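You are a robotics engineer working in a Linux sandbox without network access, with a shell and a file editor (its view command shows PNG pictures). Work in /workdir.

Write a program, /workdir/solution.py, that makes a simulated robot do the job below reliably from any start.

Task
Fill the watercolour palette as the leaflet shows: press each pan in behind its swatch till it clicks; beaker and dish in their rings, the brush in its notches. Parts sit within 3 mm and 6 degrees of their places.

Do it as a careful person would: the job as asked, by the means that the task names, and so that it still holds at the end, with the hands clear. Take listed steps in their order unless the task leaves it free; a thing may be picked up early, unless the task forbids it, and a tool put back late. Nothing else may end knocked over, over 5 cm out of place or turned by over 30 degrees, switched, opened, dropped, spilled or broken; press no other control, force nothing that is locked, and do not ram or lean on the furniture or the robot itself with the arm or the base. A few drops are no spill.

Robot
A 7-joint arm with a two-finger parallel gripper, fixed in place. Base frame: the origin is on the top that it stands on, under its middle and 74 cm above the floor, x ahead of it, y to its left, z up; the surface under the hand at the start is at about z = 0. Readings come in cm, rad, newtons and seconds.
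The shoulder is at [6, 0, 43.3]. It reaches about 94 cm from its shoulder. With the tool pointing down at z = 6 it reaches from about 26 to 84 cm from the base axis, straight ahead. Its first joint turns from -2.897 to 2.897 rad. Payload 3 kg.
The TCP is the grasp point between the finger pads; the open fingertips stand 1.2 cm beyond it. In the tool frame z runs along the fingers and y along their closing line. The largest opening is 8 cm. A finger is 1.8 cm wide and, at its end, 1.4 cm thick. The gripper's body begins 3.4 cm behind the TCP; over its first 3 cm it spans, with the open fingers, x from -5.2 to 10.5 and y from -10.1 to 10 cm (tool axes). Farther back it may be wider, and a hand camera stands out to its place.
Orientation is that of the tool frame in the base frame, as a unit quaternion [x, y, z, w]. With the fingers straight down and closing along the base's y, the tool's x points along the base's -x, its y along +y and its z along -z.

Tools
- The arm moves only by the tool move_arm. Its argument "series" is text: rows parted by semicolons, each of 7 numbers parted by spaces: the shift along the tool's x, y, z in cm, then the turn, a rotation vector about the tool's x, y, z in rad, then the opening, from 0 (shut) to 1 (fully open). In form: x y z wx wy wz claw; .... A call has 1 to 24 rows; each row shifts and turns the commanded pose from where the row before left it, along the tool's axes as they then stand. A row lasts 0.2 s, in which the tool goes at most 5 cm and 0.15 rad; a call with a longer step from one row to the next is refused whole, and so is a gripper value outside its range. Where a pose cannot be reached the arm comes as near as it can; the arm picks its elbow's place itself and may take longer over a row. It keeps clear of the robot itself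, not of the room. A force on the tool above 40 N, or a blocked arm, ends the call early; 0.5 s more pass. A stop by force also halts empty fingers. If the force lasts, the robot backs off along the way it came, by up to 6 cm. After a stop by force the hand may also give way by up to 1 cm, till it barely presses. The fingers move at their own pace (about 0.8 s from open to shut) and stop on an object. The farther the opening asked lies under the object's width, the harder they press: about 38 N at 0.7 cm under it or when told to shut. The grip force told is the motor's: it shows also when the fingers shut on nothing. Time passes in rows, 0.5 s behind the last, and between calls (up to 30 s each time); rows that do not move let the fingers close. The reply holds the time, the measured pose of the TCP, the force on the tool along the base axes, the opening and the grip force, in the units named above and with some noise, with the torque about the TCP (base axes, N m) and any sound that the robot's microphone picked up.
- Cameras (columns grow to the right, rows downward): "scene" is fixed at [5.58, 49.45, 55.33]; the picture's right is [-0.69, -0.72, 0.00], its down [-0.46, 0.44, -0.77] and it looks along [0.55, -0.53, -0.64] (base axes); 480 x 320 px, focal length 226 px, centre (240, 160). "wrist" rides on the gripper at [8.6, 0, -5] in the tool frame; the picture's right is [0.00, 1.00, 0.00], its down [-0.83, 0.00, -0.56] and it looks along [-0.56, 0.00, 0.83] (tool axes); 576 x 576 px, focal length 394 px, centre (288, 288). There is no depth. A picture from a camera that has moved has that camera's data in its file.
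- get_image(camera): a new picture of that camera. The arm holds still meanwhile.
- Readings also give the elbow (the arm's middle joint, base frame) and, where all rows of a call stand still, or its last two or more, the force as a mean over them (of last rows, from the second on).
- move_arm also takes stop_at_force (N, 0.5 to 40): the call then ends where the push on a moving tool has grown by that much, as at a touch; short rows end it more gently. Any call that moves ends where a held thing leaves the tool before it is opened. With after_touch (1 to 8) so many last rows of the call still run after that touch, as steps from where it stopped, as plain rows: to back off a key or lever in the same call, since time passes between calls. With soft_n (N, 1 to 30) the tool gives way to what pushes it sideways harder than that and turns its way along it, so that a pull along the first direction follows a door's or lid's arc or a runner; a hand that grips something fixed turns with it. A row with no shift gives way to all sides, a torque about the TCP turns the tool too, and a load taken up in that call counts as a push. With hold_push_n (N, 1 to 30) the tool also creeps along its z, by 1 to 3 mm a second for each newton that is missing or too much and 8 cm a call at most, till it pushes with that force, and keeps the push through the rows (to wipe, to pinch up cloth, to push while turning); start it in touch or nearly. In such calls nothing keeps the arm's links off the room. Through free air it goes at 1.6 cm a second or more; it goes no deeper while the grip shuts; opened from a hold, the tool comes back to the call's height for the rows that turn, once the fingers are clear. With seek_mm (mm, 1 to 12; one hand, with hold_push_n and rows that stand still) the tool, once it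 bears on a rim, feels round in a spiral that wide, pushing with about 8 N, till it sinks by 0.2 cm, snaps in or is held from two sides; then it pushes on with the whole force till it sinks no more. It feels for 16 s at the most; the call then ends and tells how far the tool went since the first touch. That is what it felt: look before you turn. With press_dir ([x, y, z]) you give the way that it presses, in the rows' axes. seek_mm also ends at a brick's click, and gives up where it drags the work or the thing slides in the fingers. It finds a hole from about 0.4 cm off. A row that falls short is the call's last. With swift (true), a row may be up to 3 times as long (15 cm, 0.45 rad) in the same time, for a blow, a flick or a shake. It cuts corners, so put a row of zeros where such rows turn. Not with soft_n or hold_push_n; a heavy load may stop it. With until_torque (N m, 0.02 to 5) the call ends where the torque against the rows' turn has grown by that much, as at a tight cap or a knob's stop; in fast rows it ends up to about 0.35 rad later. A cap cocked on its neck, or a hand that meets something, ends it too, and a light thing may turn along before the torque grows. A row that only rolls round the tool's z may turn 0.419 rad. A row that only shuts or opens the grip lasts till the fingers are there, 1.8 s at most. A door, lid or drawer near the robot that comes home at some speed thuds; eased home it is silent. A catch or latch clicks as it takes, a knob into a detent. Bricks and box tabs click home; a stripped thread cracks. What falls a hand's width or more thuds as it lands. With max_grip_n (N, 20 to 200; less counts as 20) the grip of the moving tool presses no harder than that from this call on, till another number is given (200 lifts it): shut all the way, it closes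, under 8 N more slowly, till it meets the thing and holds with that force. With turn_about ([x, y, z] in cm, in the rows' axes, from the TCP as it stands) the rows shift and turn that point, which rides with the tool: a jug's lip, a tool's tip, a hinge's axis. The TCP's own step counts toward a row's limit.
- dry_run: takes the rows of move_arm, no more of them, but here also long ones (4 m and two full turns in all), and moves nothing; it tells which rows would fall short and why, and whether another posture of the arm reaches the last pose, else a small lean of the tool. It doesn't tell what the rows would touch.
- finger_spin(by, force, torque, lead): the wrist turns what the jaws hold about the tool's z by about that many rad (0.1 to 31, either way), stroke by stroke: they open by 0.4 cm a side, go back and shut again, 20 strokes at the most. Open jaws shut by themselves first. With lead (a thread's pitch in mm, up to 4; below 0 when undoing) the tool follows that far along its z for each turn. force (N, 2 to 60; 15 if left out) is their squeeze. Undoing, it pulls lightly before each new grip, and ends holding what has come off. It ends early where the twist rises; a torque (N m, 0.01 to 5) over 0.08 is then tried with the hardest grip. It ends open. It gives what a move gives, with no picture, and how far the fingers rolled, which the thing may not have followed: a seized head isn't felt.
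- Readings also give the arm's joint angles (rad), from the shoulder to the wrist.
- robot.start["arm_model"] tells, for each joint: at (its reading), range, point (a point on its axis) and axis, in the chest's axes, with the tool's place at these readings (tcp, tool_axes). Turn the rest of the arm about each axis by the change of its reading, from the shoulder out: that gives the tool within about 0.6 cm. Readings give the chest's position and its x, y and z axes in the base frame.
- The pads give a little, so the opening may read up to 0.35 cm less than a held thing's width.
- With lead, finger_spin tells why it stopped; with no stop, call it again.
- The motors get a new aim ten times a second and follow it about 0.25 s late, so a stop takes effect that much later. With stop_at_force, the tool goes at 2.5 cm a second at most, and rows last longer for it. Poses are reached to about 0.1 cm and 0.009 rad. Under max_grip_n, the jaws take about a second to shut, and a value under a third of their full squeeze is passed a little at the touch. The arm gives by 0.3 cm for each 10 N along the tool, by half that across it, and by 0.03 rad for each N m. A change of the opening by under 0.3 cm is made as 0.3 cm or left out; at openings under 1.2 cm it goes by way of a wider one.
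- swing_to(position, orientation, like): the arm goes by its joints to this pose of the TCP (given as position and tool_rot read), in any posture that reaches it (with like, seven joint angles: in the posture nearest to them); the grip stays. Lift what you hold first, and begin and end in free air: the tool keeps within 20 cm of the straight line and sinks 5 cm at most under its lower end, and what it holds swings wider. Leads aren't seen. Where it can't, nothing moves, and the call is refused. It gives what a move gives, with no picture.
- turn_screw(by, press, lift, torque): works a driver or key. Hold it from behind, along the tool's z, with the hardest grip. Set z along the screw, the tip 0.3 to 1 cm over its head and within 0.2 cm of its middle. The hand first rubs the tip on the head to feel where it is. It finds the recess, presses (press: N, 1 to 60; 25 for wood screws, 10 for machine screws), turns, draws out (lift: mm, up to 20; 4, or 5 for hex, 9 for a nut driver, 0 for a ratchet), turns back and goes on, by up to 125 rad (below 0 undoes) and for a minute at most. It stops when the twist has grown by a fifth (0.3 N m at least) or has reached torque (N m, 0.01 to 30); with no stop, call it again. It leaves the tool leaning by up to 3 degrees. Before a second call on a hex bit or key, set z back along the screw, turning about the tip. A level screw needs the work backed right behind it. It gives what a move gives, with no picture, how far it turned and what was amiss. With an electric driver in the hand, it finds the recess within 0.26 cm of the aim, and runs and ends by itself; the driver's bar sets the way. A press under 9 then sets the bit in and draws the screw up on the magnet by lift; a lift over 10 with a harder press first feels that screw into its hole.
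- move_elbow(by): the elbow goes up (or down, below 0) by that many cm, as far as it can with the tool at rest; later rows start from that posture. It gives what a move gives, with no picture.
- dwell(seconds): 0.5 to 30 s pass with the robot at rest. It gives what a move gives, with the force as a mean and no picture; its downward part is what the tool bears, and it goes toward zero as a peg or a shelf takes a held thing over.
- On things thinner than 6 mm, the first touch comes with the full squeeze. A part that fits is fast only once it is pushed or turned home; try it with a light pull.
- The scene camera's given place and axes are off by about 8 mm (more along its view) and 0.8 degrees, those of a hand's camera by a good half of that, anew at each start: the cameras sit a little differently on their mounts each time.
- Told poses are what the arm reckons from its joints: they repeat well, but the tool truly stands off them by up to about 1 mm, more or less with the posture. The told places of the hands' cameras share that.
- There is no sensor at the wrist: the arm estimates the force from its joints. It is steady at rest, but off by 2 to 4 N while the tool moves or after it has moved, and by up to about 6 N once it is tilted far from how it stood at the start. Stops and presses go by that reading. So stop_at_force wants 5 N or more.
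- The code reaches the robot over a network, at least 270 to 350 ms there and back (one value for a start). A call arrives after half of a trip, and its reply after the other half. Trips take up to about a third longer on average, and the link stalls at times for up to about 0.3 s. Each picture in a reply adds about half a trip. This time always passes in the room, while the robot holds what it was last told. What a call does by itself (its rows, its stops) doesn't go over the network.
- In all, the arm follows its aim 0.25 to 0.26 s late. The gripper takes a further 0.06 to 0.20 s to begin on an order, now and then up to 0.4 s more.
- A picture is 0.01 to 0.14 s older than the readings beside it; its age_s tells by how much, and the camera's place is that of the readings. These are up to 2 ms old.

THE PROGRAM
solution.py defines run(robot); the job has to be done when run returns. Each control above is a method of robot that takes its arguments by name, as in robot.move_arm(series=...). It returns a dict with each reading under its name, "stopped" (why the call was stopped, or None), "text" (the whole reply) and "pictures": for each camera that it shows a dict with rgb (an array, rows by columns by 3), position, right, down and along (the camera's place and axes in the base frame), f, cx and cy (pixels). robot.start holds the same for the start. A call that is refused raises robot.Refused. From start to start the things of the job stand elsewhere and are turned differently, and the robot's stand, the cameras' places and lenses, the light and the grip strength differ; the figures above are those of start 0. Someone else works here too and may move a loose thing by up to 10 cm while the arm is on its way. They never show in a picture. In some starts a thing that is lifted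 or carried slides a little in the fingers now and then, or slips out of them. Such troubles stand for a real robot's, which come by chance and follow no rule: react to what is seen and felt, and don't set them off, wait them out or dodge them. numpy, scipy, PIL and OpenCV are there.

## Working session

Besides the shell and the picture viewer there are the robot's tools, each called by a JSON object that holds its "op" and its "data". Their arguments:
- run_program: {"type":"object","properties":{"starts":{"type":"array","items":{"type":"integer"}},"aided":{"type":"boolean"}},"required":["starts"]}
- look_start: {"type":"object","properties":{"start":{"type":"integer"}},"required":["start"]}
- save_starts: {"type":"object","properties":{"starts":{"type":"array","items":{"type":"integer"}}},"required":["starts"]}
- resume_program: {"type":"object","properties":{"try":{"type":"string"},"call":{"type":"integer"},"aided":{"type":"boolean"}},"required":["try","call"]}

Start 0 reads:
t: 0.0
position: [45.52, 12.72, 24.65]
tool_rot: [0.0, 1.0, 0.0, 0.0]
wrist_force: [0.0, 0.0, 0.0]
torque: [0.0, 0.0, 0.0]
grip_width: 8.0
grip_force: 0.0
joint angles: [0.288, -0.035, 0.024, 2.677, 0.002, 0.499, 0.311]
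elbow: [12.79, 2.2, 75.19]
chest position: [0.0, -0.0, 43.29]
chest axes: [[1.0, 0.0, 0.0], [0.0, 1.0, 0.0], [0.0, 0.0, 1.0]]
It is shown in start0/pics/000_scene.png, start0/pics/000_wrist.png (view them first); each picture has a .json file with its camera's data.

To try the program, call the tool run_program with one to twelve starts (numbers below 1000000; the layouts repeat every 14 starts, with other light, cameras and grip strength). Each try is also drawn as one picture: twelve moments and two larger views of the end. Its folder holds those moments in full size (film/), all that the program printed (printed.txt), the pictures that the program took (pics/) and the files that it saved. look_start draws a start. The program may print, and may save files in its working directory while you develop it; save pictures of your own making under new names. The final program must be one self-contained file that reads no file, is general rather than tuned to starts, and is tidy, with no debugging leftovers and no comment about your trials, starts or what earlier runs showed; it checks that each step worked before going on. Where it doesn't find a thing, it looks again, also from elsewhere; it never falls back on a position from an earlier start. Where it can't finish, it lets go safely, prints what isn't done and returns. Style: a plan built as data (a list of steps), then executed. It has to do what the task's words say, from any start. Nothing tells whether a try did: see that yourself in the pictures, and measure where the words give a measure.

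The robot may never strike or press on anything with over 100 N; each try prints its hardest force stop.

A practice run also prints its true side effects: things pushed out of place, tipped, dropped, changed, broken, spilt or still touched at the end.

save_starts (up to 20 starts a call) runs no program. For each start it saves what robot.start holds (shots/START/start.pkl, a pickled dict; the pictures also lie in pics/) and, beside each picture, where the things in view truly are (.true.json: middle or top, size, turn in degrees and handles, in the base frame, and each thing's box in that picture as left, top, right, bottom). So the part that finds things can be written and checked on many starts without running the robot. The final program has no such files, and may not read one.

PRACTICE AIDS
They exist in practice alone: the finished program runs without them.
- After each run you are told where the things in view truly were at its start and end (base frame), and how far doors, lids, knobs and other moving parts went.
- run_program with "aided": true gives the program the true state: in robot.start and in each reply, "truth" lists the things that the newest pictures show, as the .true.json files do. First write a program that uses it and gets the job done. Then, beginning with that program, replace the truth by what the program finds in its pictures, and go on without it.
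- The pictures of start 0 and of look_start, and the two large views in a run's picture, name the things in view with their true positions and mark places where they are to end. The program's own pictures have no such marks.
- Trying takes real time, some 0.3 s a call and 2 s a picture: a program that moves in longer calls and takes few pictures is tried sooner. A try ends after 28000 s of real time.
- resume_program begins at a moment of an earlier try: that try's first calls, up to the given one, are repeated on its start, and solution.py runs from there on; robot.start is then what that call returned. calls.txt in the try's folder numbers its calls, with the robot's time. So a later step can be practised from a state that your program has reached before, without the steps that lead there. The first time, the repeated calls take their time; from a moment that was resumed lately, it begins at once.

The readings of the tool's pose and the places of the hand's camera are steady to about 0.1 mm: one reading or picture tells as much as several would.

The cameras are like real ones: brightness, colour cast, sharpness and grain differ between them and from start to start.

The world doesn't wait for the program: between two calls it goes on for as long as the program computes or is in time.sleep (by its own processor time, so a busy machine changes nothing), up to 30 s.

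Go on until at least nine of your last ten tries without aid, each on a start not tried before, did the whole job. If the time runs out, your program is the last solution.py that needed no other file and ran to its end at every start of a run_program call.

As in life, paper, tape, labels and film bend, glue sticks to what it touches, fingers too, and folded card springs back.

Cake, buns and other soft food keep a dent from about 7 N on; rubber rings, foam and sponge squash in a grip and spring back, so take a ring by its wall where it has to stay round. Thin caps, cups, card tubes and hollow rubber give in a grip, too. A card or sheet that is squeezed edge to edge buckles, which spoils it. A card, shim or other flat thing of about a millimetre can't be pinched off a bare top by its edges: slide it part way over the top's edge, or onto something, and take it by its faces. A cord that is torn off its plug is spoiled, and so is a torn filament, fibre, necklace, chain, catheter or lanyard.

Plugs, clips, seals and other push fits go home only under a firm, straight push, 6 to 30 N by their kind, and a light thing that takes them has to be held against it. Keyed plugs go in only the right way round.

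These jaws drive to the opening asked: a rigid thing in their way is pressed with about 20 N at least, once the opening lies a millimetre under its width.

```bash
cd /workdir; ls -laR . | head -50; cat start0/pics/*.json; nproc; free -g; python3 -V; python3 -c "import cv2, scipy, numpy; print(cv2.__version__, scipy.__version__, numpy.__version__)"
```

```text
.:
total 16
drwxr-xr-x  4 agent agent 4096 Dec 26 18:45 .
drwxr-xr-x 22 root  root  4096 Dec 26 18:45 ..
drwxr-xr-x  2 agent agent 4096 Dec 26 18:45 pics
drwxr-xr-x  3 agent agent 4096 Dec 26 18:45 start0

./pics:
total 8
drwxr-xr-x 2 agent agent 4096 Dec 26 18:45 .
drwxr-xr-x 4 agent agent 4096 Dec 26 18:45 ..

./start0:
total 12
drwxr-xr-x 3 agent agent 4096 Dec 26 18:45 .
drwxr-xr-x 4 agent agent 4096 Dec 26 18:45 ..
drwxr-xr-x 2 agent agent 4096 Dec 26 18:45 pics

./start0/pics:
total 708
drwxr-xr-x 2 agent agent   4096 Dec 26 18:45 .
drwxr-xr-x 3 agent agent   4096 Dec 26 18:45 ..
-rw-r--r-- 1 agent agent    194 Jan  1  1970 000_scene.json
-rw-r--r-- 1 agent agent 246054 Jan  1  1970 000_scene.png
-rw-r--r-- 1 agent agent    192 Jan  1  1970 000_wrist.json
-rw-r--r-- 1 agent agent 458265 Jan  1  1970 000_wrist.png
{"position": [5.58, 49.45, 55.33], "right": [-0.6908, -0.723, 0.0], "down": [-0.4643, 0.4436, -0.7666], "along": [0.5542, -0.5296, -0.6422], "f": 226.3, "cx": 240.0, "cy": 160.0, "age_s": 0.036}{"position": [36.96, 12.6, 29.76], "right": [-0.0005, 1.0, 0.0015], "down": [0.8275, -0.0004, 0.5615], "along": [0.5615, 0.0015, -0.8275], "f": 394.1, "cx": 288.0, "cy": 288.0, "age_s": 0.023}2
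               total        used        free      shared  buff/cache   available
Mem:               3           0           3           0           0           3
Swap:              0           0           0
Python 3.13.15
4.12.0 1.16.1 2.3.5
```

View /workdir/start0/pics/000_scene.png

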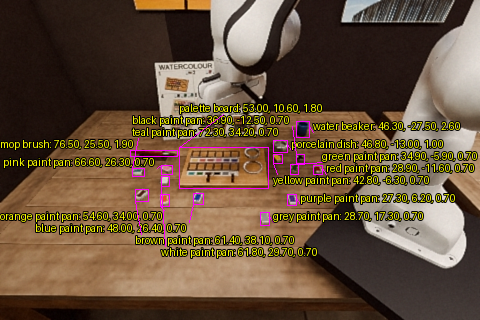

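View /workdir/start0/pics/000_wrist.png

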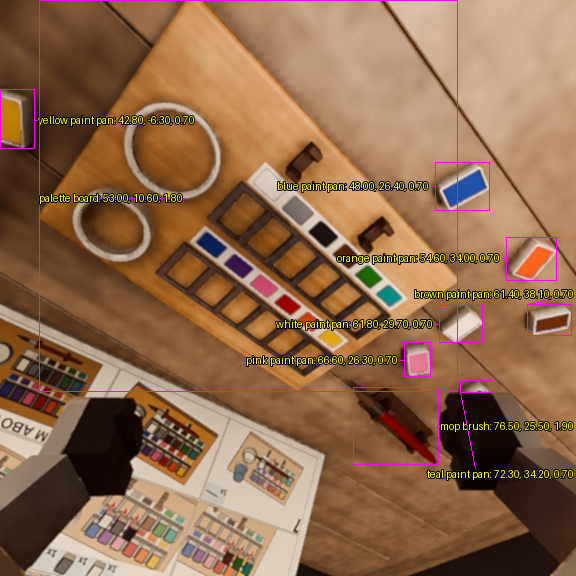

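{"op": "save_starts", "data": {"starts": [0,1,2,3,4,5,6,7,8,9,10,11,12,13]}}

```text
shots/0: start.pkl, pics/000_scene.true.json, pics/000_wrist.true.json
shots/1: start.pkl, pics/000_scene.true.json, pics/000_wrist.true.json
shots/2: start.pkl, pics/000_scene.true.json, pics/000_wrist.true.json
shots/3: start.pkl, pics/000_scene.true.json, pics/000_wrist.true.json
shots/4: start.pkl, pics/000_scene.true.json, pics/000_wrist.true.json
shots/5: start.pkl, pics/000_scene.true.json, pics/000_wrist.true.json
shots/6: start.pkl, pics/000_scene.true.json, pics/000_wrist.true.json
shots/7: start.pkl, pics/000_scene.true.json, pics/000_wrist.true.json
shots/8: start.pkl, pics/000_scene.true.json, pics/000_wrist.true.json
shots/9: start.pkl, pics/000_scene.true.json, pics/000_wrist.true.json
shots/10: start.pkl, pics/000_scene.true.json, pics/000_wrist.true.json
shots/11: start.pkl, pics/000_scene.true.json, pics/000_wrist.true.json
shots/12: start.pkl, pics/000_scene.true.json, pics/000_wrist.true.json
shots/13: start.pkl, pics/000_scene.true.json, pics/000_wrist.true.json
```

{"op": "look_start", "data": {"start": 1}}

```text
t: 0.0
position: [48.42, -2.03, 28.46]
tool_rot: [0.001, 1.0, 0.0, -0.001]
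wrist_force: [0.0, 0.0, 0.0]
torque: [0.0, 0.0, 0.0]
grip_width: 8.01
grip_force: 0.1
joint angles: [0.188, -0.115, -0.243, 2.632, -0.047, 0.623, -0.012]
elbow: [10.59, -1.09, 75.61]
chest position: [-0.01, -0.0, 43.3]
chest axes: [[1.0, 0.0002, 0.0], [-0.0002, 1.0, 0.0], [0.0, 0.0, 1.0]]
pictures: runs/002_start1/pics/000_scene.png, runs/002_start1/pics/000_wrist.png
```

```bash
cd /workdir; ls -R shots/0 runs; cat shots/0/pics/000_scene.true.json; echo; python3 -c "
import pickle
d=pickle.load(open('shots/0/start.pkl','rb'))
for k,v in d.items():
    if k=='pictures':
        for c,p in v.items(): print(c,{a:(b if a!='rgb' else b.shape) for a,b in p.items()})
    else: print(k,repr(v))
"
```

```text
runs:
002_start1

runs/002_start1:
pics

runs/002_start1/pics:
000_scene.json
000_scene.png
000_wrist.json
000_wrist.png

shots/0:
pics
start.pkl

shots/0/pics:
000_scene.json
000_scene.png
000_scene.true.json
000_wrist.json
000_wrist.png
000_wrist.true.json
{"time_s": 0.0, "things": [{"name": "water beaker", "centre": [46.3, -27.5, 2.6], "size": [4.5, 4.5, 5.2], "yaw": -5.0, "tilt": 0, "foot_top_z": [0.0, 5.2], "box": [296, 121, 309, 137]}, {"name": "porcelain dish", "centre": [46.8, -13.0, 1.0], "size": [5.5, 5.5, 2.0], "yaw": -144.0, "tilt": 0, "foot_top_z": [0.0, 2.0], "box": [273, 140, 287, 152]}, {"name": "mop brush", "centre": [76.5, 25.5, 1.9], "size": [18.2, 1.2, 1.2], "yaw": -140.0, "tilt": 0, "foot_top_z": [1.3, 2.5], "box": [130, 150, 177, 156]}, {"name": "yellow paint pan", "centre": [42.8, -6.3, 0.7], "size": [2.1, 3.2, 1.4], "yaw": -108.0, "tilt": 0, "foot_top_z": [0.0, 1.4], "box": [273, 154, 282, 163]}, {"name": "orange paint pan", "centre": [54.6, 34.0, 0.7], "size": [2.1, 3.2, 1.4], "yaw": -111.0, "tilt": 0, "foot_top_z": [0.0, 1.4], "box": [160, 194, 169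, 206]}, {"name": "red paint pan", "centre": [28.9, -11.6, 0.7], "size": [2.1, 3.2, 1.4], "yaw": -131.0, "tilt": 0, "foot_top_z": [0.0, 1.4], "box": [313, 165, 322, 174]}, {"name": "pink paint pan", "centre": [66.6, 26.3, 0.7], "size": [2.1, 3.2, 1.4], "yaw": -76.0, "tilt": 0, "foot_top_z": [0.0, 1.4], "box": [161, 165, 172, 174]}, {"name": "purple paint pan", "centre": [27.3, 6.2, 0.7], "size": [2.1, 3.2, 1.4], "yaw": -135.0, "tilt": 0, "foot_top_z": [0.0, 1.4], "box": [287, 194, 296, 205]}, {"name": "blue paint pan", "centre": [48.0, 26.4, 0.7], "size": [2.1, 3.2, 1.4], "yaw": -146.0, "tilt": 0, "foot_top_z": [0.0, 1.4], "box": [193, 193, 203, 204]}, {"name": "teal paint pan", "centre": [72.3, 34.2, 0.7], "size": [2.1, 3.2, 1.4], "yaw": 139.0, "tilt": 0, "foot_top_z": [0.0, 1.4], "box": [132, 168, 144, 176]}, {"name": "green paint pan", "centre": [34.9, -5.9, 0.7], "size": [2.1, 3.2, 1.4], "yaw": -154.0, "tilt": 0, "foot_top_z": [0.0, 1.4], "box": [290, 164, 298, 174]}, {"name": "brown paint pan", "centre": [61.4, 38.1, 0.7], "size": [2.1, 3.2, 1.4], "yaw": -165.0, "tilt": 0, "foot_top_z": [0.0, 1.4], "box": [135, 189, 148, 201]}, {"name": "black paint pan", "centre": [36.9, -12.5, 0.7], "size": [2.1, 3.2, 1.4], "yaw": 50.0, "tilt": 0, "foot_top_z": [0.0, 1.4], "box": [296, 154, 304, 163]}, {"name": "grey paint pan", "centre": [28.7, 17.3, 0.7], "size": [2.1, 3.2, 1.4], "yaw": -131.0, "tilt": 0, "foot_top_z": [0.0, 1.4], "box": [260, 212, 269, 225]}, {"name": "white paint pan", "centre": [61.8, 29.7, 0.7], "size": [2.1, 3.2, 1.4], "yaw": -129.0, "tilt": 0, "foot_top_z": [0.0, 1.4], "box": [161, 176, 169, 186]}, {"name": "palette board", "centre": [53.0, 10.6, 1.8], "size": [29.0, 20.0, 3.6], "yaw": -135.0, "tilt": 0, "foot_top_z": [0.0, 3.6], "box": [179, 147, 268, 188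]}]}
stopped None
text 't: 0.0\nposition: [45.52, 12.72, 24.65]\ntool_rot: [0.0, 1.0, 0.0, 0.0]\nwrist_force: [0.0, 0.0, 0.0]\ntorque: [0.0, 0.0, 0.0]\ngrip_width: 8.0\ngrip_force: 0.0\njoint angles: [0.288, -0.035, 0.024, 2.677, 0.002, 0.499, 0.311]\nelbow: [12.79, 2.2, 75.19]\nchest position: [0.0, -0.0, 43.29]\nchest axes: [[1.0, 0.0, 0.0], [0.0, 1.0, 0.0], [0.0, 0.0, 1.0]]'
t 0.0
position [45.52, 12.72, 24.65]
tool_rot [0.0, 1.0, 0.0, 0.0]
wrist_force [0.0, 0.0, 0.0]
torque [0.0, 0.0, 0.0]
grip_width 8.0
grip_force 0.0
joint angles [0.288, -0.035, 0.024, 2.677, 0.002, 0.499, 0.311]
elbow [12.79, 2.2, 75.19]
chest position [0.0, -0.0, 43.29]
chest axes [[1.0, 0.0, 0.0], [0.0, 1.0, 0.0], [0.0, 0.0, 1.0]]
scene {'position': array([ 5.58, 49.45, 55.33]), 'right': array([-0.6908, -0.723 ,  0.    ]), 'down': array([-0.4643,  0.4436, -0.7666]), 'along': array([ 0.5542, -0.5296, -0.6422]), 'f': 226.3, 'cx': 240.0, 'cy': 160.0, 'age_s': 0.036, 'rgb': (320, 480, 3)}
wrist {'position': array([36.96, 12.6 , 29.76]), 'right': array([-5.0e-04,  1.0e+00,  1.5e-03]), 'down': array([ 8.275e-01, -4.000e-04,  5.615e-01]), 'along': array([ 0.5615,  0.0015, -0.8275]), 'f': 394.1, 'cx': 288.0, 'cy': 288.0, 'age_s': 0.023, 'rgb': (576, 576, 3)}
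arm_model {'at': [0.28763, -0.03456, 0.02426, 2.67803, 0.00175, 0.49864, 0.31015], 'range': [[-2.86234, 2.86234], [-1.72788, 1.72788], [-2.86234, 2.86234], [0.10472, 3.03687], [-2.86234, 2.86234], [-0.57596, 3.12414], [-3.64774, 2.07694]], 'point': [[6.0, 0.0, 0.0], [6.0, 0.0, 0.0], [4.95, -0.31, 31.58], [12.8, 2.22, 31.87], [37.17, 10.05, 2.08], [37.17, 10.05, 2.08], [45.54, 12.73, -8.63]], 'axis': [[0.0, 0.0, 1.0], [-0.2837, 0.9589, 0.0], [-0.0331, -0.0098, 0.9994], [-0.3068, 0.9518, -0.0008], [0.4549, 0.1459, -0.8785], [-0.3053, 0.9523, 0.0], [-0.0005, -0.0001, -1.0]], 'slides': [False, False, False, False, False, False, False], 'tcp': [45.54, 12.73, -18.63], 'tool_axes': [[-1.0, -0.0002, 0.0005], [-0.0002, 1.0, -0.0001], [-0.0005, -0.0001, -1.0]]}
```

View /workdir/runs/002_start1/pics/000_scene.png

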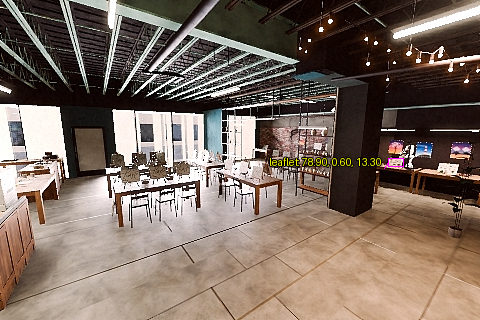

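View /workdir/runs/002_start1/pics/000_wrist.png

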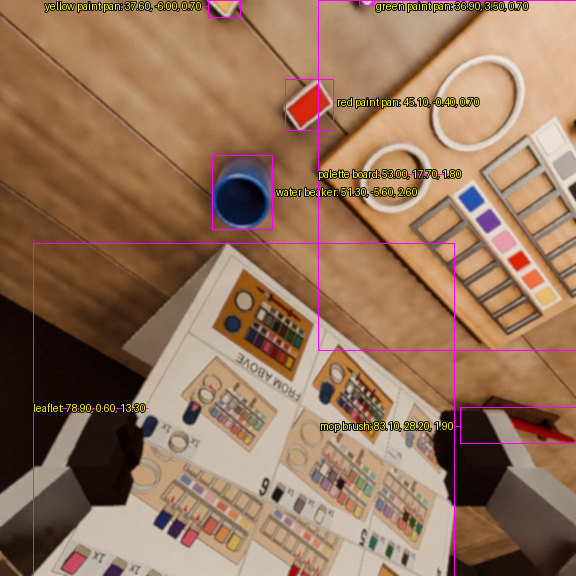

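```bash
cd /workdir; mkdir -p tmp; cat > tmp/mont.py <<'E'
import pickle, numpy as np, cv2, json
S=[];W=[]
for s in range(14):
    d=pickle.load(open(f'shots/{s}/start.pkl','rb'))
    a=d['pictures']['scene']; b=d['pictures']['wrist']
    print(s,d['position'],d['tool_rot'],a['position'],a['along'],a['f'],a['rgb'].shape,b['f'],b['rgb'].shape, b['position']-np.array(d['position']))
    i=a['rgb'][:,:,::-1].copy(); cv2.putText(i,str(s),(5,25),0,1,(0,255,0),2); S.append(i)
    i=b['rgb'][:,:,::-1].copy(); cv2.putText(i,str(s),(5,25),0,1,(0,255,0),2); W.append(cv2.resize(i,(480,480),interpolation=cv2.INTER_AREA))
S+= [S[0]*0]*2; W+=[W[0]*0]*2
cv2.imwrite('tmp/S.png',np.vstack([np.hstack(S[i*4:i*4+4]) for i in range(4)]))
cv2.imwrite('tmp/W.png',np.vstack([np.hstack(W[i*4:i*4+4]) for i in range(4)]))
for s in range(14):
    T={}
    for c in ('scene','wrist'):
        for t in json.load(open(f'shots/{s}/pics/000_{c}.true.json'))['things']: T[t['name']]=t
    print('---',s,len(T))
    print('; '.join(f"{k.replace(' paint pan','')} {t['centre']} {t['yaw']}"+(f" {t['size']}" if 'pan' not in k else '') for k,t in T.items()))
E
python3 tmp/mont.py
```

```text
0 [45.52, 12.72, 24.65] [0.0, 1.0, 0.0, 0.0] [ 5.58 49.45 55.33] [ 0.5542 -0.5296 -0.6422] 226.3 (320, 480, 3) 394.1 (576, 576, 3) [-8.56 -0.12  5.11]
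1 [48.42, -2.03, 28.46] [0.001, 1.0, 0.0, -0.001] [-731.59  456.42  134.31] [ 0.9709  0.1755 -0.163 ] 196.6 (320, 480, 3) 394.1 (576, 576, 3) [-8.58  0.16  5.12]
2 [52.81, -8.98, 26.11] [0.0, 1.0, 0.0, 0.0] [  5.55 -49.9   71.07] [ 0.5266  0.0971 -0.8446] 242.2 (320, 480, 3) 394.1 (576, 576, 3) [-8.53  0.13  5.06]
3 [44.84, -18.45, 32.03] [0.0, 1.0, 0.001, 0.0] [39.68 64.5  71.04] [-0.2973 -0.4859 -0.8219] 191.3 (320, 480, 3) 394.1 (576, 576, 3) [-8.58 -0.16  5.11]
4 [39.1, 39.08, 33.58] [0.001, 1.0, 0.001, 0.0] [ 5.56 49.99 55.02] [ 0.5334 -0.0054 -0.8458] 160.9 (320, 480, 3) 394.1 (576, 576, 3) [-8.6  -0.16  5.1 ]
5 [52.12, 17.12, 25.48] [0.0, 1.0, 0.0, 0.0] [ 5.3  64.43 71.08] [ 0.2906 -0.5449 -0.7865] 223.9 (320, 480, 3) 394.1 (576, 576, 3) [-8.67 -0.16  5.09]
6 [42.74, 29.71, 24.38] [0.0, 1.0, 0.0, 0.0] [ 405.86 -604.67  147.51] [-0.8755  0.4398 -0.2003] 182.3 (320, 480, 3) 394.1 (576, 576, 3) [-8.66 -0.22  5.11]
7 [17.14, 45.37, 33.34] [0.0, 1.0, 0.0, 0.0] [ 39.59 -64.14  71.45] [-0.3919  0.8145 -0.4278] 209.5 (320, 480, 3) 394.1 (576, 576, 3) [-8.48 -0.05  5.1 ]
8 [47.55, -9.6, 28.67] [0.0, 1.0, 0.0, 0.0] [  5.68 -64.33  55.47] [ 0.6508  0.6359 -0.4148] 200.5 (320, 480, 3) 394.1 (576, 576, 3) [-8.49 -0.04  5.08]
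9 [40.22, -27.18, 33.95] [0.0, 1.0, 0.0, 0.001] [22.67 64.34 55.44] [ 0.6387 -0.6254 -0.4483] 181.6 (320, 480, 3) 394.1 (576, 576, 3) [-8.61 -0.13  5.07]
10 [49.06, 26.89, 31.03] [-0.001, 1.0, 0.0, 0.0] [22.22 49.41 55.06] [ 0.2125 -0.5625 -0.799 ] 197.6 (320, 480, 3) 394.1 (576, 576, 3) [-8.49  0.06  5.08]
11 [47.6, 9.5, 30.43] [0.0, 1.0, 0.0, 0.0] [ 5.6  64.34 71.36] [ 0.5721 -0.6345 -0.5197] 196.6 (320, 480, 3) 394.1 (576, 576, 3) [-8.73  0.11  5.1 ]
12 [54.85, 10.83, 24.31] [-0.002, 1.0, -0.001, -0.001] [-795.7   469.16  133.32] [ 0.9736  0.1753 -0.1462] 221.5 (320, 480, 3) 394.1 (576, 576, 3) [-8.46 -0.1   5.08]
13 [48.5, -0.76, 29.18] [0.0, 1.0, 0.0, 0.0] [-728.01  461.73  123.46] [ 0.9741  0.1695 -0.1493] 191.3 (320, 480, 3) 394.1 (576, 576, 3) [-8.57 -0.17  5.12]
--- 0 16
water beaker [46.3, -27.5, 2.6] -5.0 [4.5, 4.5, 5.2]; porcelain dish [46.8, -13.0, 1.0] -144.0 [5.5, 5.5, 2.0]; mop brush [76.5, 25.5, 1.9] -140.0 [18.2, 1.2, 1.2]; yellow [42.8, -6.3, 0.7] -108.0; orange [54.6, 34.0, 0.7] -111.0; red [28.9, -11.6, 0.7] -131.0; pink [66.6, 26.3, 0.7] -76.0; purple [27.3, 6.2, 0.7] -135.0; blue [48.0, 26.4, 0.7] -146.0; teal [72.3, 34.2, 0.7] 139.0; green [34.9, -5.9, 0.7] -154.0; brown [61.4, 38.1, 0.7] -165.0; black [36.9, -12.5, 0.7] 50.0; grey [28.7, 17.3, 0.7] -131.0; white [61.8, 29.7, 0.7] -129.0; palette board [53.0, 10.6, 1.8] -135.0 [29.0, 20.0, 3.6]
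--- 1 7
water beaker [51.3, -5.6, 2.6] 8.0 [4.5, 4.5, 5.2]; mop brush [83.1, 28.2, 1.9] -111.0 [18.2, 1.2, 1.2]; yellow [37.6, -6.0, 0.7] -131.0; red [45.1, -0.4, 0.7] -143.0; green [36.9, 3.5, 0.7] -131.0; palette board [53.0, 17.7, 1.8] -135.0 [29.0, 20.0, 3.6]; leaflet [78.9, 0.6, 13.3] -134.0 [42.0, 19.3, 26.5]
--- 2 16
water beaker [38.7, -67.4, 2.6] 114.0 [4.5, 4.5, 5.2]; porcelain dish [37.3, -56.8, 1.0] -56.0 [5.5, 5.5, 2.0]; mop brush [37.7, -4.2, 1.9] -88.0 [18.2, 1.2, 1.2]; yellow [27.9, -61.1, 0.7] -121.0; orange [32.0, -3.8, 0.7] -49.0; red [31.8, -70.5, 0.7] -87.0; pink [30.4, -15.6, 0.7] 162.0; purple [13.3, -59.5, 0.7] -120.0; blue [18.2, -14.1, 0.7] -96.0; teal [29.4, -9.6, 0.7] -49.0; green [28.6, -53.5, 0.7] -115.0; brown [9.6, -16.3, 0.7] -125.0; black [23.9, -71.0, 0.7] -74.0; grey [11.5, -44.8, 0.7] -81.0; white [25.6, -14.6, 0.7] -85.0; spare brush rest [37.7, -3.6, 1.2] -88.0 [11.0, 4.0, 2.3]
--- 3 16
water beaker [44.9, -5.0, 2.6] -90.0 [4.5, 4.5, 5.2]; porcelain dish [29.8, -20.2, 1.0] -20.0 [5.5, 5.5, 2.0]; mop brush [76.4, 30.0, 1.9] -129.0 [18.2, 1.2, 1.2]; yellow [40.6, -0.3, 0.7] -139.0; orange [75.5, 39.7, 0.7] -134.0; red [30.8, -5.4, 0.7] -104.0; pink [47.4, 34.3, 0.7] -56.0; purple [25.5, 12.4, 0.7] -119.0; blue [66.4, 34.4, 0.7] -116.0; teal [70.7, 36.1, 0.7] -138.0; green [35.1, 4.2, 0.7] -137.0; brown [50.3, 43.1, 0.7] -150.0; black [27.7, 3.1, 0.7] -123.0; grey [30.6, 7.1, 0.7] -164.0; white [55.4, 46.7, 0.7] -168.0; leaflet [71.2, -4.8, 13.3] -127.0 [42.0, 19.3, 26.5]
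--- 4 16
water beaker [76.7, 19.1, 2.6] 105.0 [4.5, 4.5, 5.2]; porcelain dish [62.8, 39.8, 1.0] -73.0 [5.5, 5.5, 2.0]; mop brush [7.1, 37.0, 1.9] 14.0 [18.2, 1.2, 1.2]; yellow [55.0, 38.5, 0.7] -33.0; orange [2.3, 29.5, 0.7] 0.0; red [61.8, 29.7, 0.7] -30.0; pink [15.9, 30.6, 0.7] -12.0; purple [58.4, 14.2, 0.7] -8.0; blue [15.4, 17.9, 0.7] 28.0; teal [9.6, 29.4, 0.7] 19.0; green [53.6, 32.8, 0.7] 17.0; brown [15.8, 24.1, 0.7] 175.0; black [70.3, 19.1, 0.7] -13.0; grey [47.9, 9.9, 0.7] -20.0; white [6.7, 24.1, 0.7] -7.0; leaflet [28.6, 56.7, 13.3] -9.0 [42.0, 19.3, 26.5]
--- 5 16
water beaker [55.9, 34.6, 2.6] -51.0 [4.5, 4.5, 5.2]; porcelain dish [22.6, 14.0, 1.0] -83.0 [5.5, 5.5, 2.0]; mop brush [66.4, 45.6, 1.9] -119.0 [18.2, 1.2, 1.2]; yellow [29.5, 22.1, 0.7] -128.0; orange [56.5, 51.7, 0.7] -133.0; red [18.4, 20.3, 0.7] -126.0; pink [52.5, 49.7, 0.7] -138.0; purple [16.3, 42.9, 0.7] -111.0; blue [41.7, 61.2, 0.7] -149.0; teal [62.6, 53.1, 0.7] -151.0; green [23.8, 28.4, 0.7] -128.0; brown [36.8, 66.2, 0.7] 178.0; black [7.3, 36.4, 0.7] -150.0; grey [20.0, 46.7, 0.7] -123.0; white [49.3, 65.7, 0.7] -167.0; leaflet [62.3, 18.9, 13.3] -137.0 [42.0, 19.3, 26.5]
--- 6 10
water beaker [69.6, 39.7, 2.6] -128.0 [4.5, 4.5, 5.2]; porcelain dish [86.8, 22.5, 1.0] -124.0 [5.5, 5.5, 2.0]; yellow [75.2, 33.1, 0.7] 1.0; red [79.0, 38.1, 0.7] -17.0; purple [71.6, 26.9, 0.7] 27.0; green [65.1, 32.1, 0.7] -18.0; black [77.2, 10.5, 0.7] 41.0; grey [56.2, 10.3, 0.7] -6.0; palette board [45.0, 30.0, 1.8] 0.0 [29.0, 20.0, 3.6]; leaflet [39.5, 55.2, 13.3] 12.0 [42.0, 19.3, 26.5]
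--- 7 12
water beaker [43.1, 27.6, 2.6] -18.0 [4.5, 4.5, 5.2]; porcelain dish [32.2, 28.7, 1.0] -79.0 [5.5, 5.5, 2.0]; mop brush [32.2, 76.5, 1.9] -101.0 [18.2, 1.2, 1.2]; yellow [35.9, 22.0, 0.7] 60.0; red [21.8, 21.6, 0.7] -91.0; pink [22.4, 70.4, 0.7] -96.0; teal [11.3, 64.0, 0.7] -98.0; green [24.5, 26.3, 0.7] -124.0; black [22.7, 12.9, 0.7] -68.0; grey [10.4, 37.6, 0.7] -94.0; palette board [25.0, 50.0, 1.8] -90.0 [29.0, 20.0, 3.6]; leaflet [49.2, 55.4, 13.3] -86.0 [42.0, 19.3, 26.5]
--- 8 10
water beaker [40.0, 2.9, 2.6] 178.0 [4.5, 4.5, 5.2]; porcelain dish [40.8, -10.4, 1.0] -164.0 [5.5, 5.5, 2.0]; yellow [27.7, 19.9, 0.7] -164.0; red [33.1, -1.6, 0.7] -152.0; purple [28.9, 29.8, 0.7] -129.0; green [35.2, 10.7, 0.7] -143.0; black [27.5, 11.1, 0.7] -121.0; grey [30.8, 15.2, 0.7] -131.0; leaflet [69.5, 6.7, 13.3] -127.0 [42.0, 19.3, 26.5]; palette board [53.0, 24.8, 1.8] -135.0 [29.0, 20.0, 3.6]
--- 9 16
water beaker [23.8, -18.7, 2.6] 166.0 [4.5, 4.5, 5.2]; porcelain dish [39.7, -14.5, 1.0] 72.0 [5.5, 5.5, 2.0]; mop brush [77.9, 22.7, 1.9] -159.0 [18.2, 1.2, 1.2]; yellow [45.0, -6.5, 0.7] -136.0; orange [75.1, 30.9, 0.7] -144.0; red [27.4, -12.3, 0.7] -137.0; pink [65.9, 26.3, 0.7] -117.0; purple [32.3, -11.5, 0.7] -140.0; blue [56.4, 36.6, 0.7] 113.0; teal [60.5, 28.9, 0.7] -132.0; green [37.3, -2.4, 0.7] -126.0; brown [50.1, 40.7, 0.7] 66.0; black [26.1, 11.9, 0.7] -133.0; grey [30.1, 8.9, 0.7] -120.0; white [71.0, 28.9, 0.7] -128.0; leaflet [69.6, -10.8, 13.3] -133.0 [42.0, 19.3, 26.5]
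--- 10 16
water beaker [28.4, -18.8, 2.6] 177.0 [4.5, 4.5, 5.2]; porcelain dish [45.7, -15.4, 1.0] 14.0 [5.5, 5.5, 2.0]; mop brush [75.0, 25.2, 1.9] -136.0 [18.2, 1.2, 1.2]; yellow [40.1, -8.4, 0.7] -152.0; orange [75.1, 34.9, 0.7] -115.0; red [28.4, 6.4, 0.7] -129.0; pink [65.1, 25.5, 0.7] -12.0; purple [27.7, 13.0, 0.7] -126.0; blue [51.9, 33.3, 0.7] -150.0; teal [59.4, 30.8, 0.7] -138.0; green [35.4, -3.8, 0.7] -139.0; brown [53.8, 41.5, 0.7] -117.0; black [24.8, -9.5, 0.7] -160.0; grey [32.2, 2.0, 0.7] -147.0; white [68.2, 40.4, 0.7] -81.0; palette board [53.0, 10.6, 1.8] -135.0 [29.0, 20.0, 3.6]
--- 11 16
water beaker [46.1, -6.2, 2.6] -143.0 [4.5, 4.5, 5.2]; porcelain dish [22.8, -6.7, 1.0] 16.0 [5.5, 5.5, 2.0]; mop brush [81.7, 31.1, 1.9] -116.0 [18.2, 1.2, 1.2]; yellow [48.0, 0.7, 0.7] -138.0; orange [63.4, 41.9, 0.7] -121.0; red [39.4, -4.2, 0.7] -103.0; pink [73.0, 33.1, 0.7] -132.0; purple [36.4, 5.3, 0.7] -150.0; blue [69.5, 38.3, 0.7] 45.0; teal [79.8, 39.3, 0.7] -135.0; green [53.0, -1.8, 0.7] -157.0; brown [56.9, 44.1, 0.7] -169.0; black [27.7, 0.9, 0.7] -123.0; grey [39.8, 21.0, 0.7] -108.0; white [66.2, 47.0, 0.7] -97.0; palette board [60.1, 17.7, 1.8] -135.0 [29.0, 20.0, 3.6]
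--- 12 10
water beaker [62.0, -8.1, 2.6] -23.0 [4.5, 4.5, 5.2]; porcelain dish [51.5, -9.7, 1.0] -72.0 [5.5, 5.5, 2.0]; mop brush [84.4, 29.3, 1.9] -144.0 [18.2, 1.2, 1.2]; orange [80.3, 35.0, 0.7] -114.0; teal [73.3, 31.4, 0.7] -172.0; green [49.7, 1.2, 0.7] -125.0; grey [46.3, -1.6, 0.7] -132.0; palette board [60.1, 17.7, 1.8] -135.0 [29.0, 20.0, 3.6]; leaflet [84.7, 7.1, 13.3] -130.0 [42.0, 19.3, 26.5]; spare brush rest [84.8, 29.7, 1.2] -144.0 [11.0, 4.0, 2.3]
--- 13 5
water beaker [40.1, 0.7, 2.6] 98.0 [4.5, 4.5, 5.2]; mop brush [81.0, 36.4, 1.9] -133.0 [18.2, 1.2, 1.2]; yellow [43.6, 8.7, 0.7] -141.0; leaflet [65.9, -1.8, 13.3] -127.0 [42.0, 19.3, 26.5]; palette board [53.0, 24.8, 1.8] -135.0 [29.0, 20.0, 3.6]
```

View /workdir/tmp/S.png

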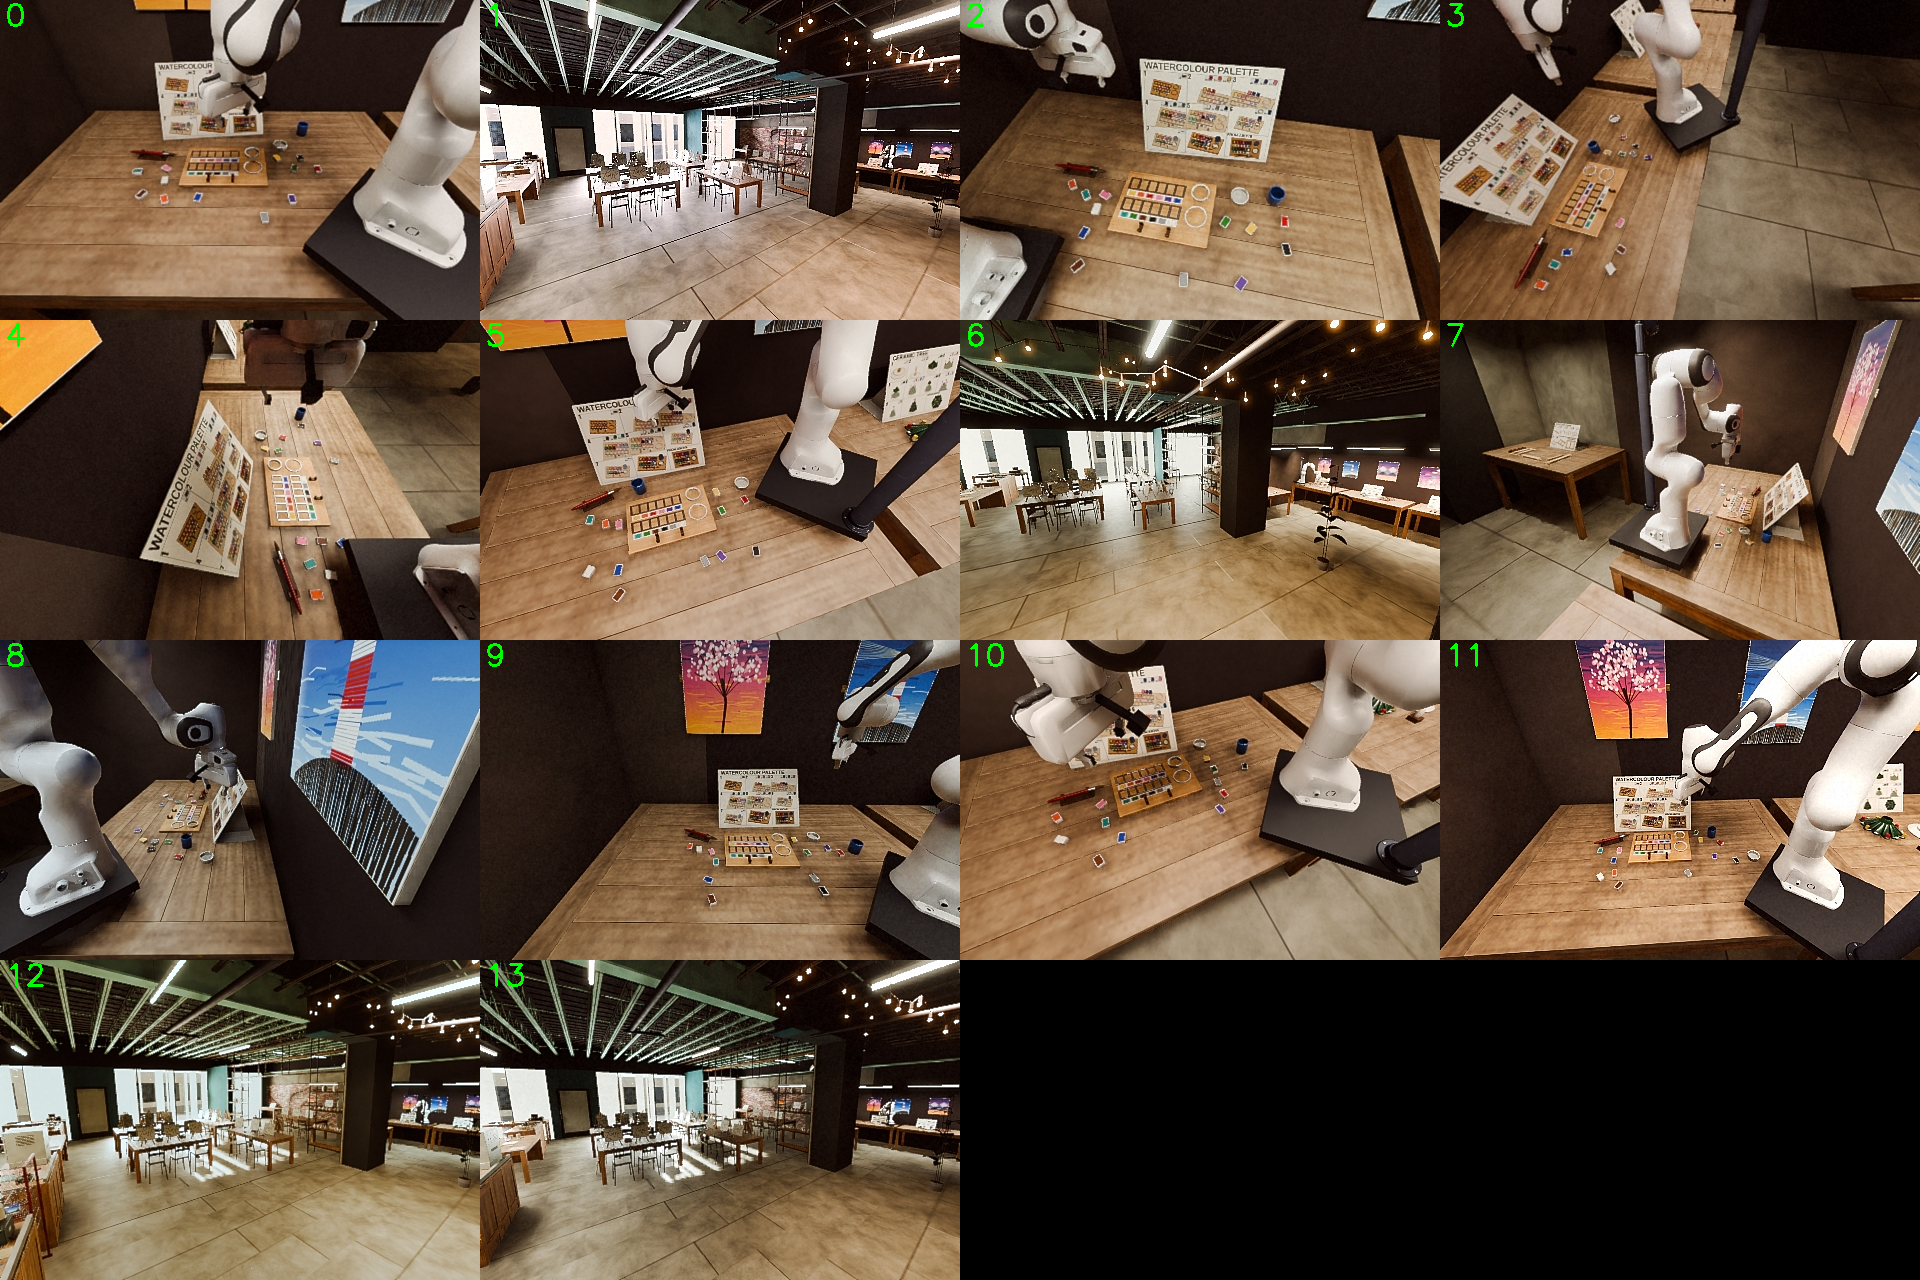

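View /workdir/tmp/W.png

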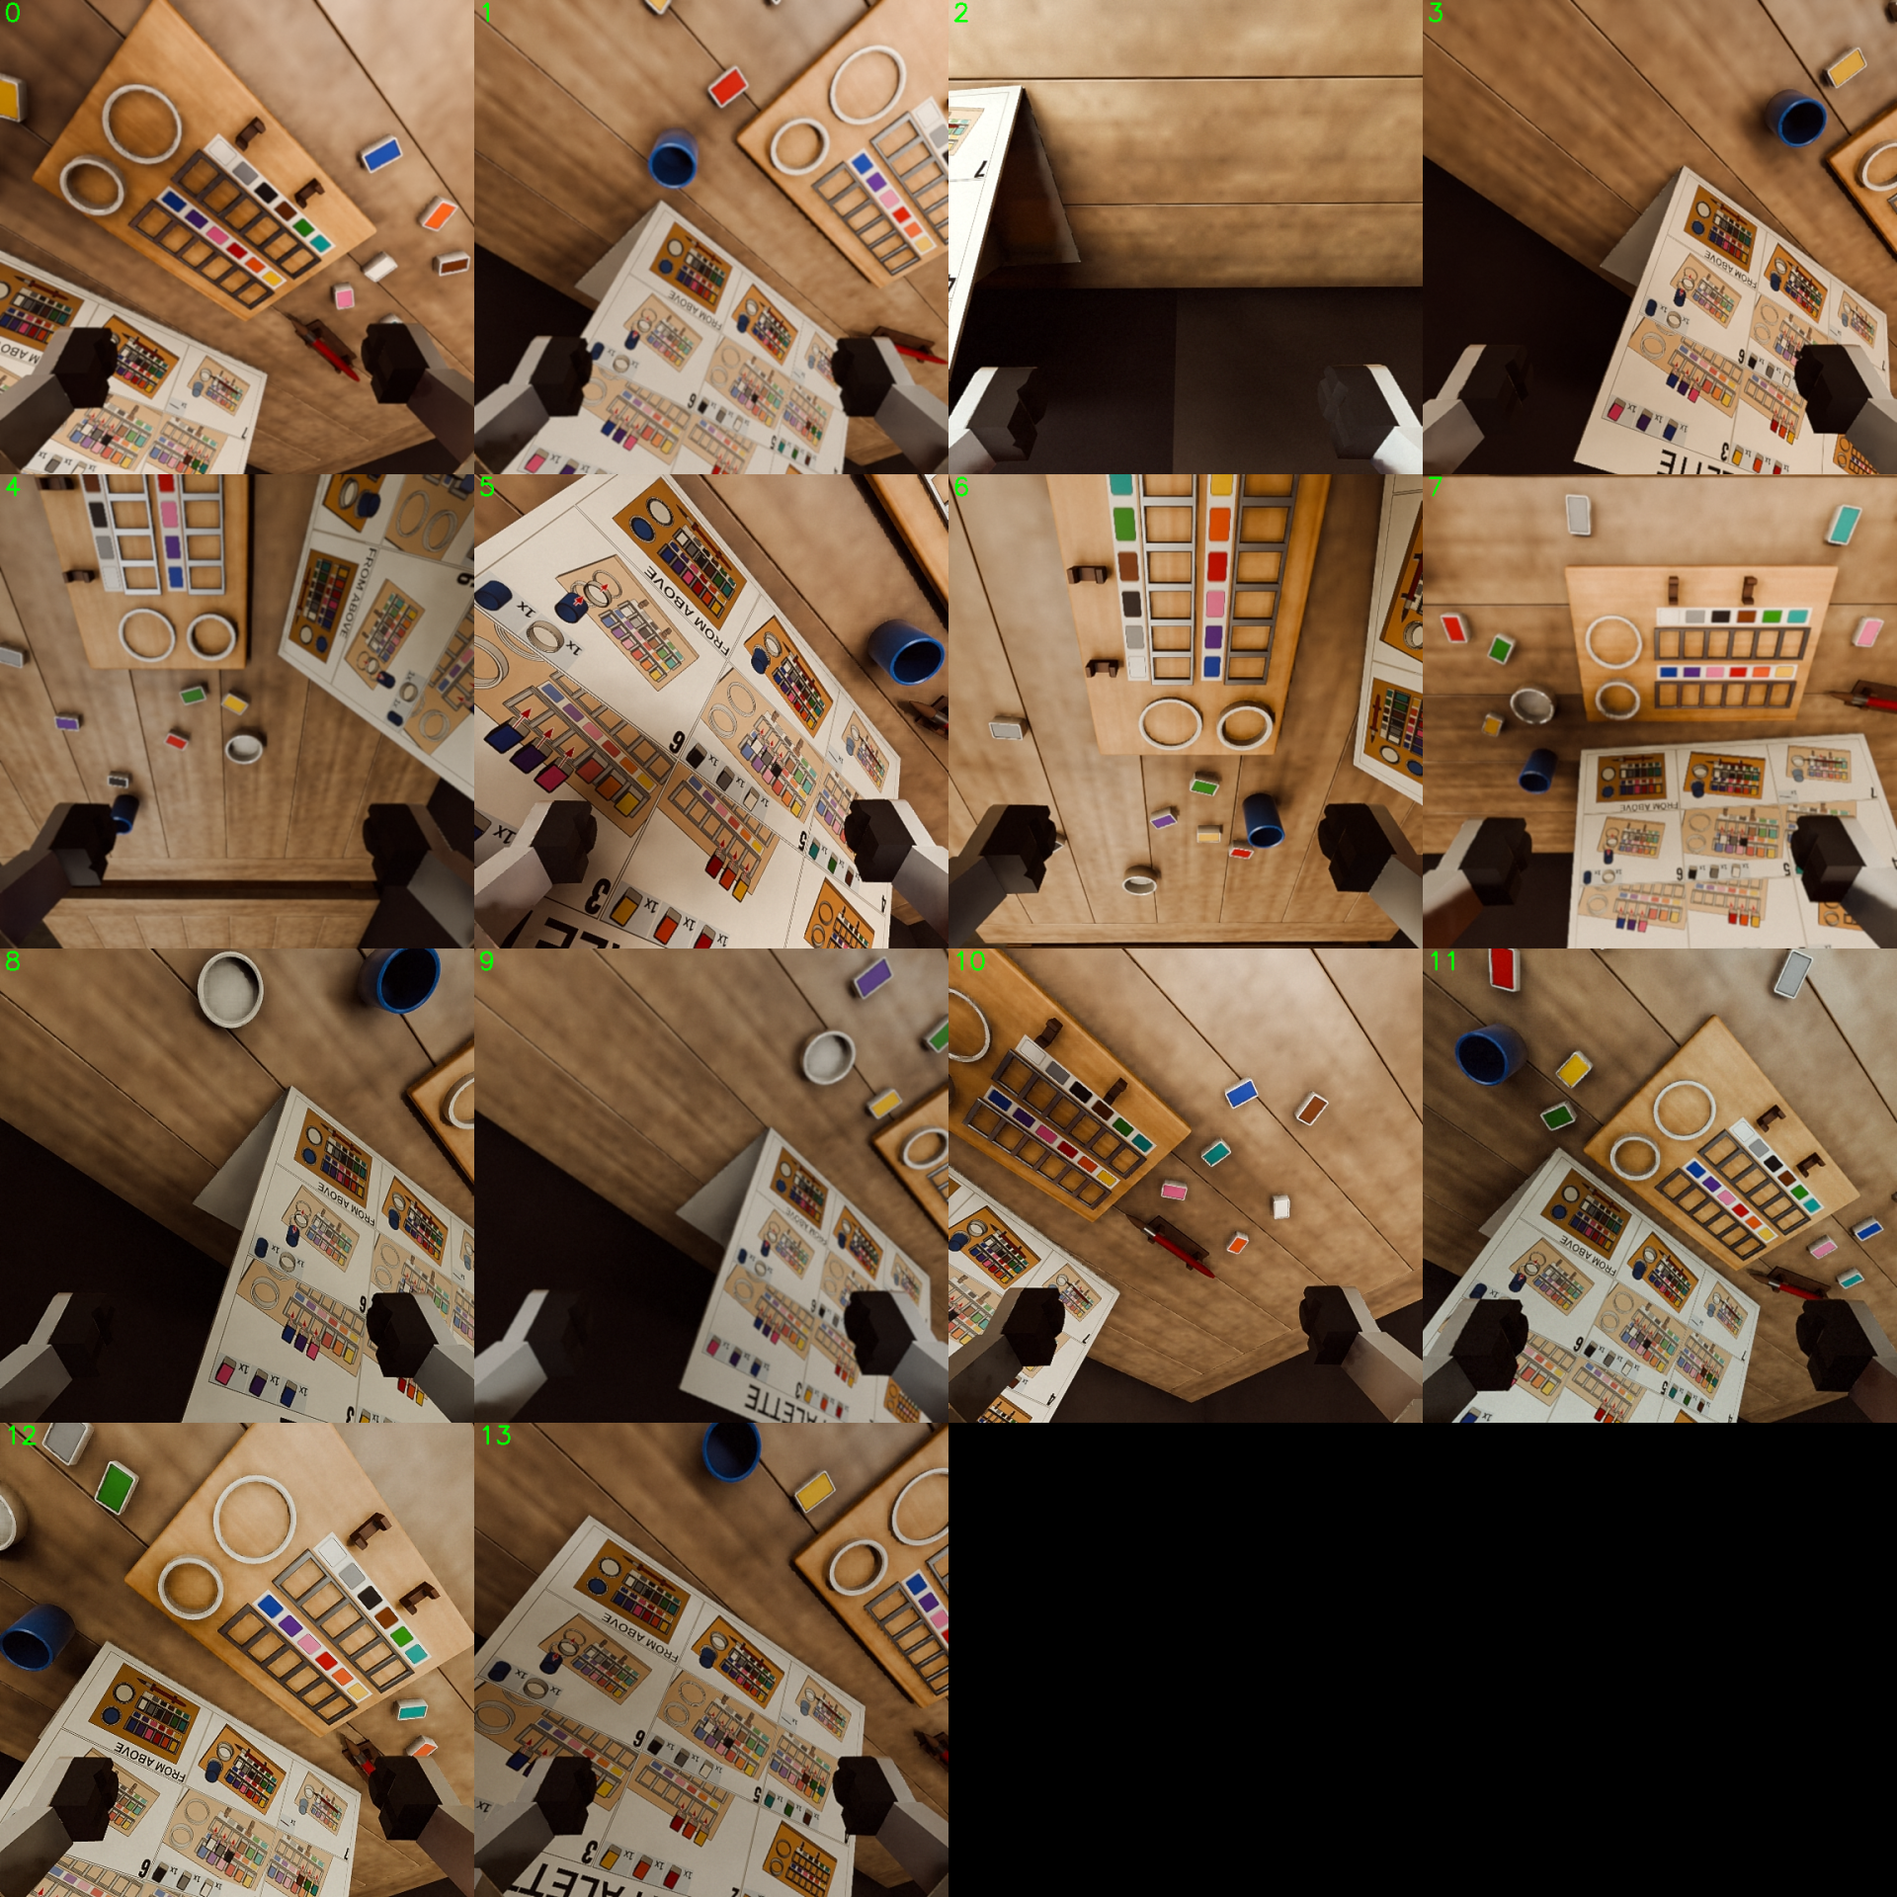

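```bash
cd /workdir; mkdir -p dev; cat > dev/base0.py <<'E'
import numpy as np, cv2, pickle, time, os
from scipy.spatial.transform import Rotation as Rot

def heading(psi, pitch=0.0):
    """Tool axes: fingers down, camera looking along psi; pitch>0 swings the fingers forward."""
    R0=np.array([[-1,0,0],[0,1,0],[0,0,-1.]])
    return Rot.from_euler('z',psi).as_matrix()@Rot.from_euler('y',-pitch).as_matrix()@R0

class Arm:
    def __init__(s,robot):
        s.r=robot; s.last=robot.start; s.claw=1.0; s.n=0
    @property
    def p(s): return np.array(s.last['position'],float)
    @property
    def R(s): return Rot.from_quat(s.last['tool_rot']).as_matrix()
    def rows(s,way,claw=None,step=4.5):
        if claw is not None: s.claw=claw
        p,R=s.p,s.R; out=[]
        for p1,R1 in way:
            p1=np.array(p1,float)
            w=Rot.from_matrix(R.T@R1).as_rotvec()
            n=int(max(1,np.ceil(np.linalg.norm(p1-p)/step),np.ceil(np.linalg.norm(w)/0.14)))
            d=(p1-p)/n
            for i in range(n):
                out.append(np.r_[R.T@d,w/n,s.claw]); R=R@Rot.from_rotvec(w/n).as_matrix()
            p=p1
        return out
    def send(s,rows,**k):
        for i in range(0,len(rows),24):
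            t=time.time()
            s.last=s.r.move_arm(series=';'.join(' '.join(f'{v:.4f}' for v in r) for r in rows[i:i+24]),**k)
            print('move',round(time.time()-t,2),'s',list(s.last['pictures']),s.last['text'].replace('\n',' | '))
            if s.last['stopped']: break
        return s.last
    def go(s,p,R,claw=None,step=4.5,**k):
        return s.send(s.rows([(p,R)],claw,step),**k)
    def pic(s,name,cam='wrist'):
        t=time.time()
        r=s.r.get_image(camera=cam)
        print('pic',name,round(time.time()-t,2),{k:v for k,v in r.items() if k not in('pictures','truth')})
        pickle.dump(r,open(f'{name}.pkl','wb'))
        return r
E
cat dev/base0.py > solution.py; cat >> solution.py <<'E'
def run(robot):
    a=Arm(robot)
    print(os.getcwd(), [m for m in dir(robot) if not m.startswith('_')])
    T={t['name']:t for t in robot.start['truth']}
    b=T['palette board']; c=np.array(b['centre']); c[2]=0; yaw=np.radians(b['yaw'])
    ex=np.array([np.cos(yaw),np.sin(yaw),0]); ey=np.array([-np.sin(yaw),np.cos(yaw),0]); ez=np.array([0,0,1.])
    B=lambda x,y,z: c+x*ex+y*ey+z*ez
    psi=yaw+np.pi/2
    def camto(cp,R): return a.go(cp-R@np.array([8.6,0,-5]),R)
    camto(B(0,-12,30),heading(psi,-0.3)); a.pic('top')
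    camto(B(0,-12,30),heading(psi,0.3)); a.pic('leaf0')
    camto(B(8,-2,24),heading(psi,0.3)); a.pic('leaf1')
    camto(B(-6,-2,24),heading(psi,0.3)); a.pic('leaf2')
    camto(B(-4,-9,16),heading(psi,0)); a.pic('b1')
    camto(B(8,-9,16),heading(psi,0)); a.pic('b2')
    camto(B(0,-15,13),heading(psi,0)); a.pic('b3')
    a.pic('s','scene')
    camto(B(-25,-8,16),heading(psi,0)); a.pic('b4')
    camto(B(22,-6,18),heading(psi,0)); a.pic('b5')
    a.go(a.p,a.R,claw=0.0); a.go(a.p,a.R,claw=0.0); a.pic('shut')
    a.go(a.p,a.R,claw=0.4); a.go(a.p,a.R,claw=0.4); a.pic('w32')
E
```

```text
(no output)
```

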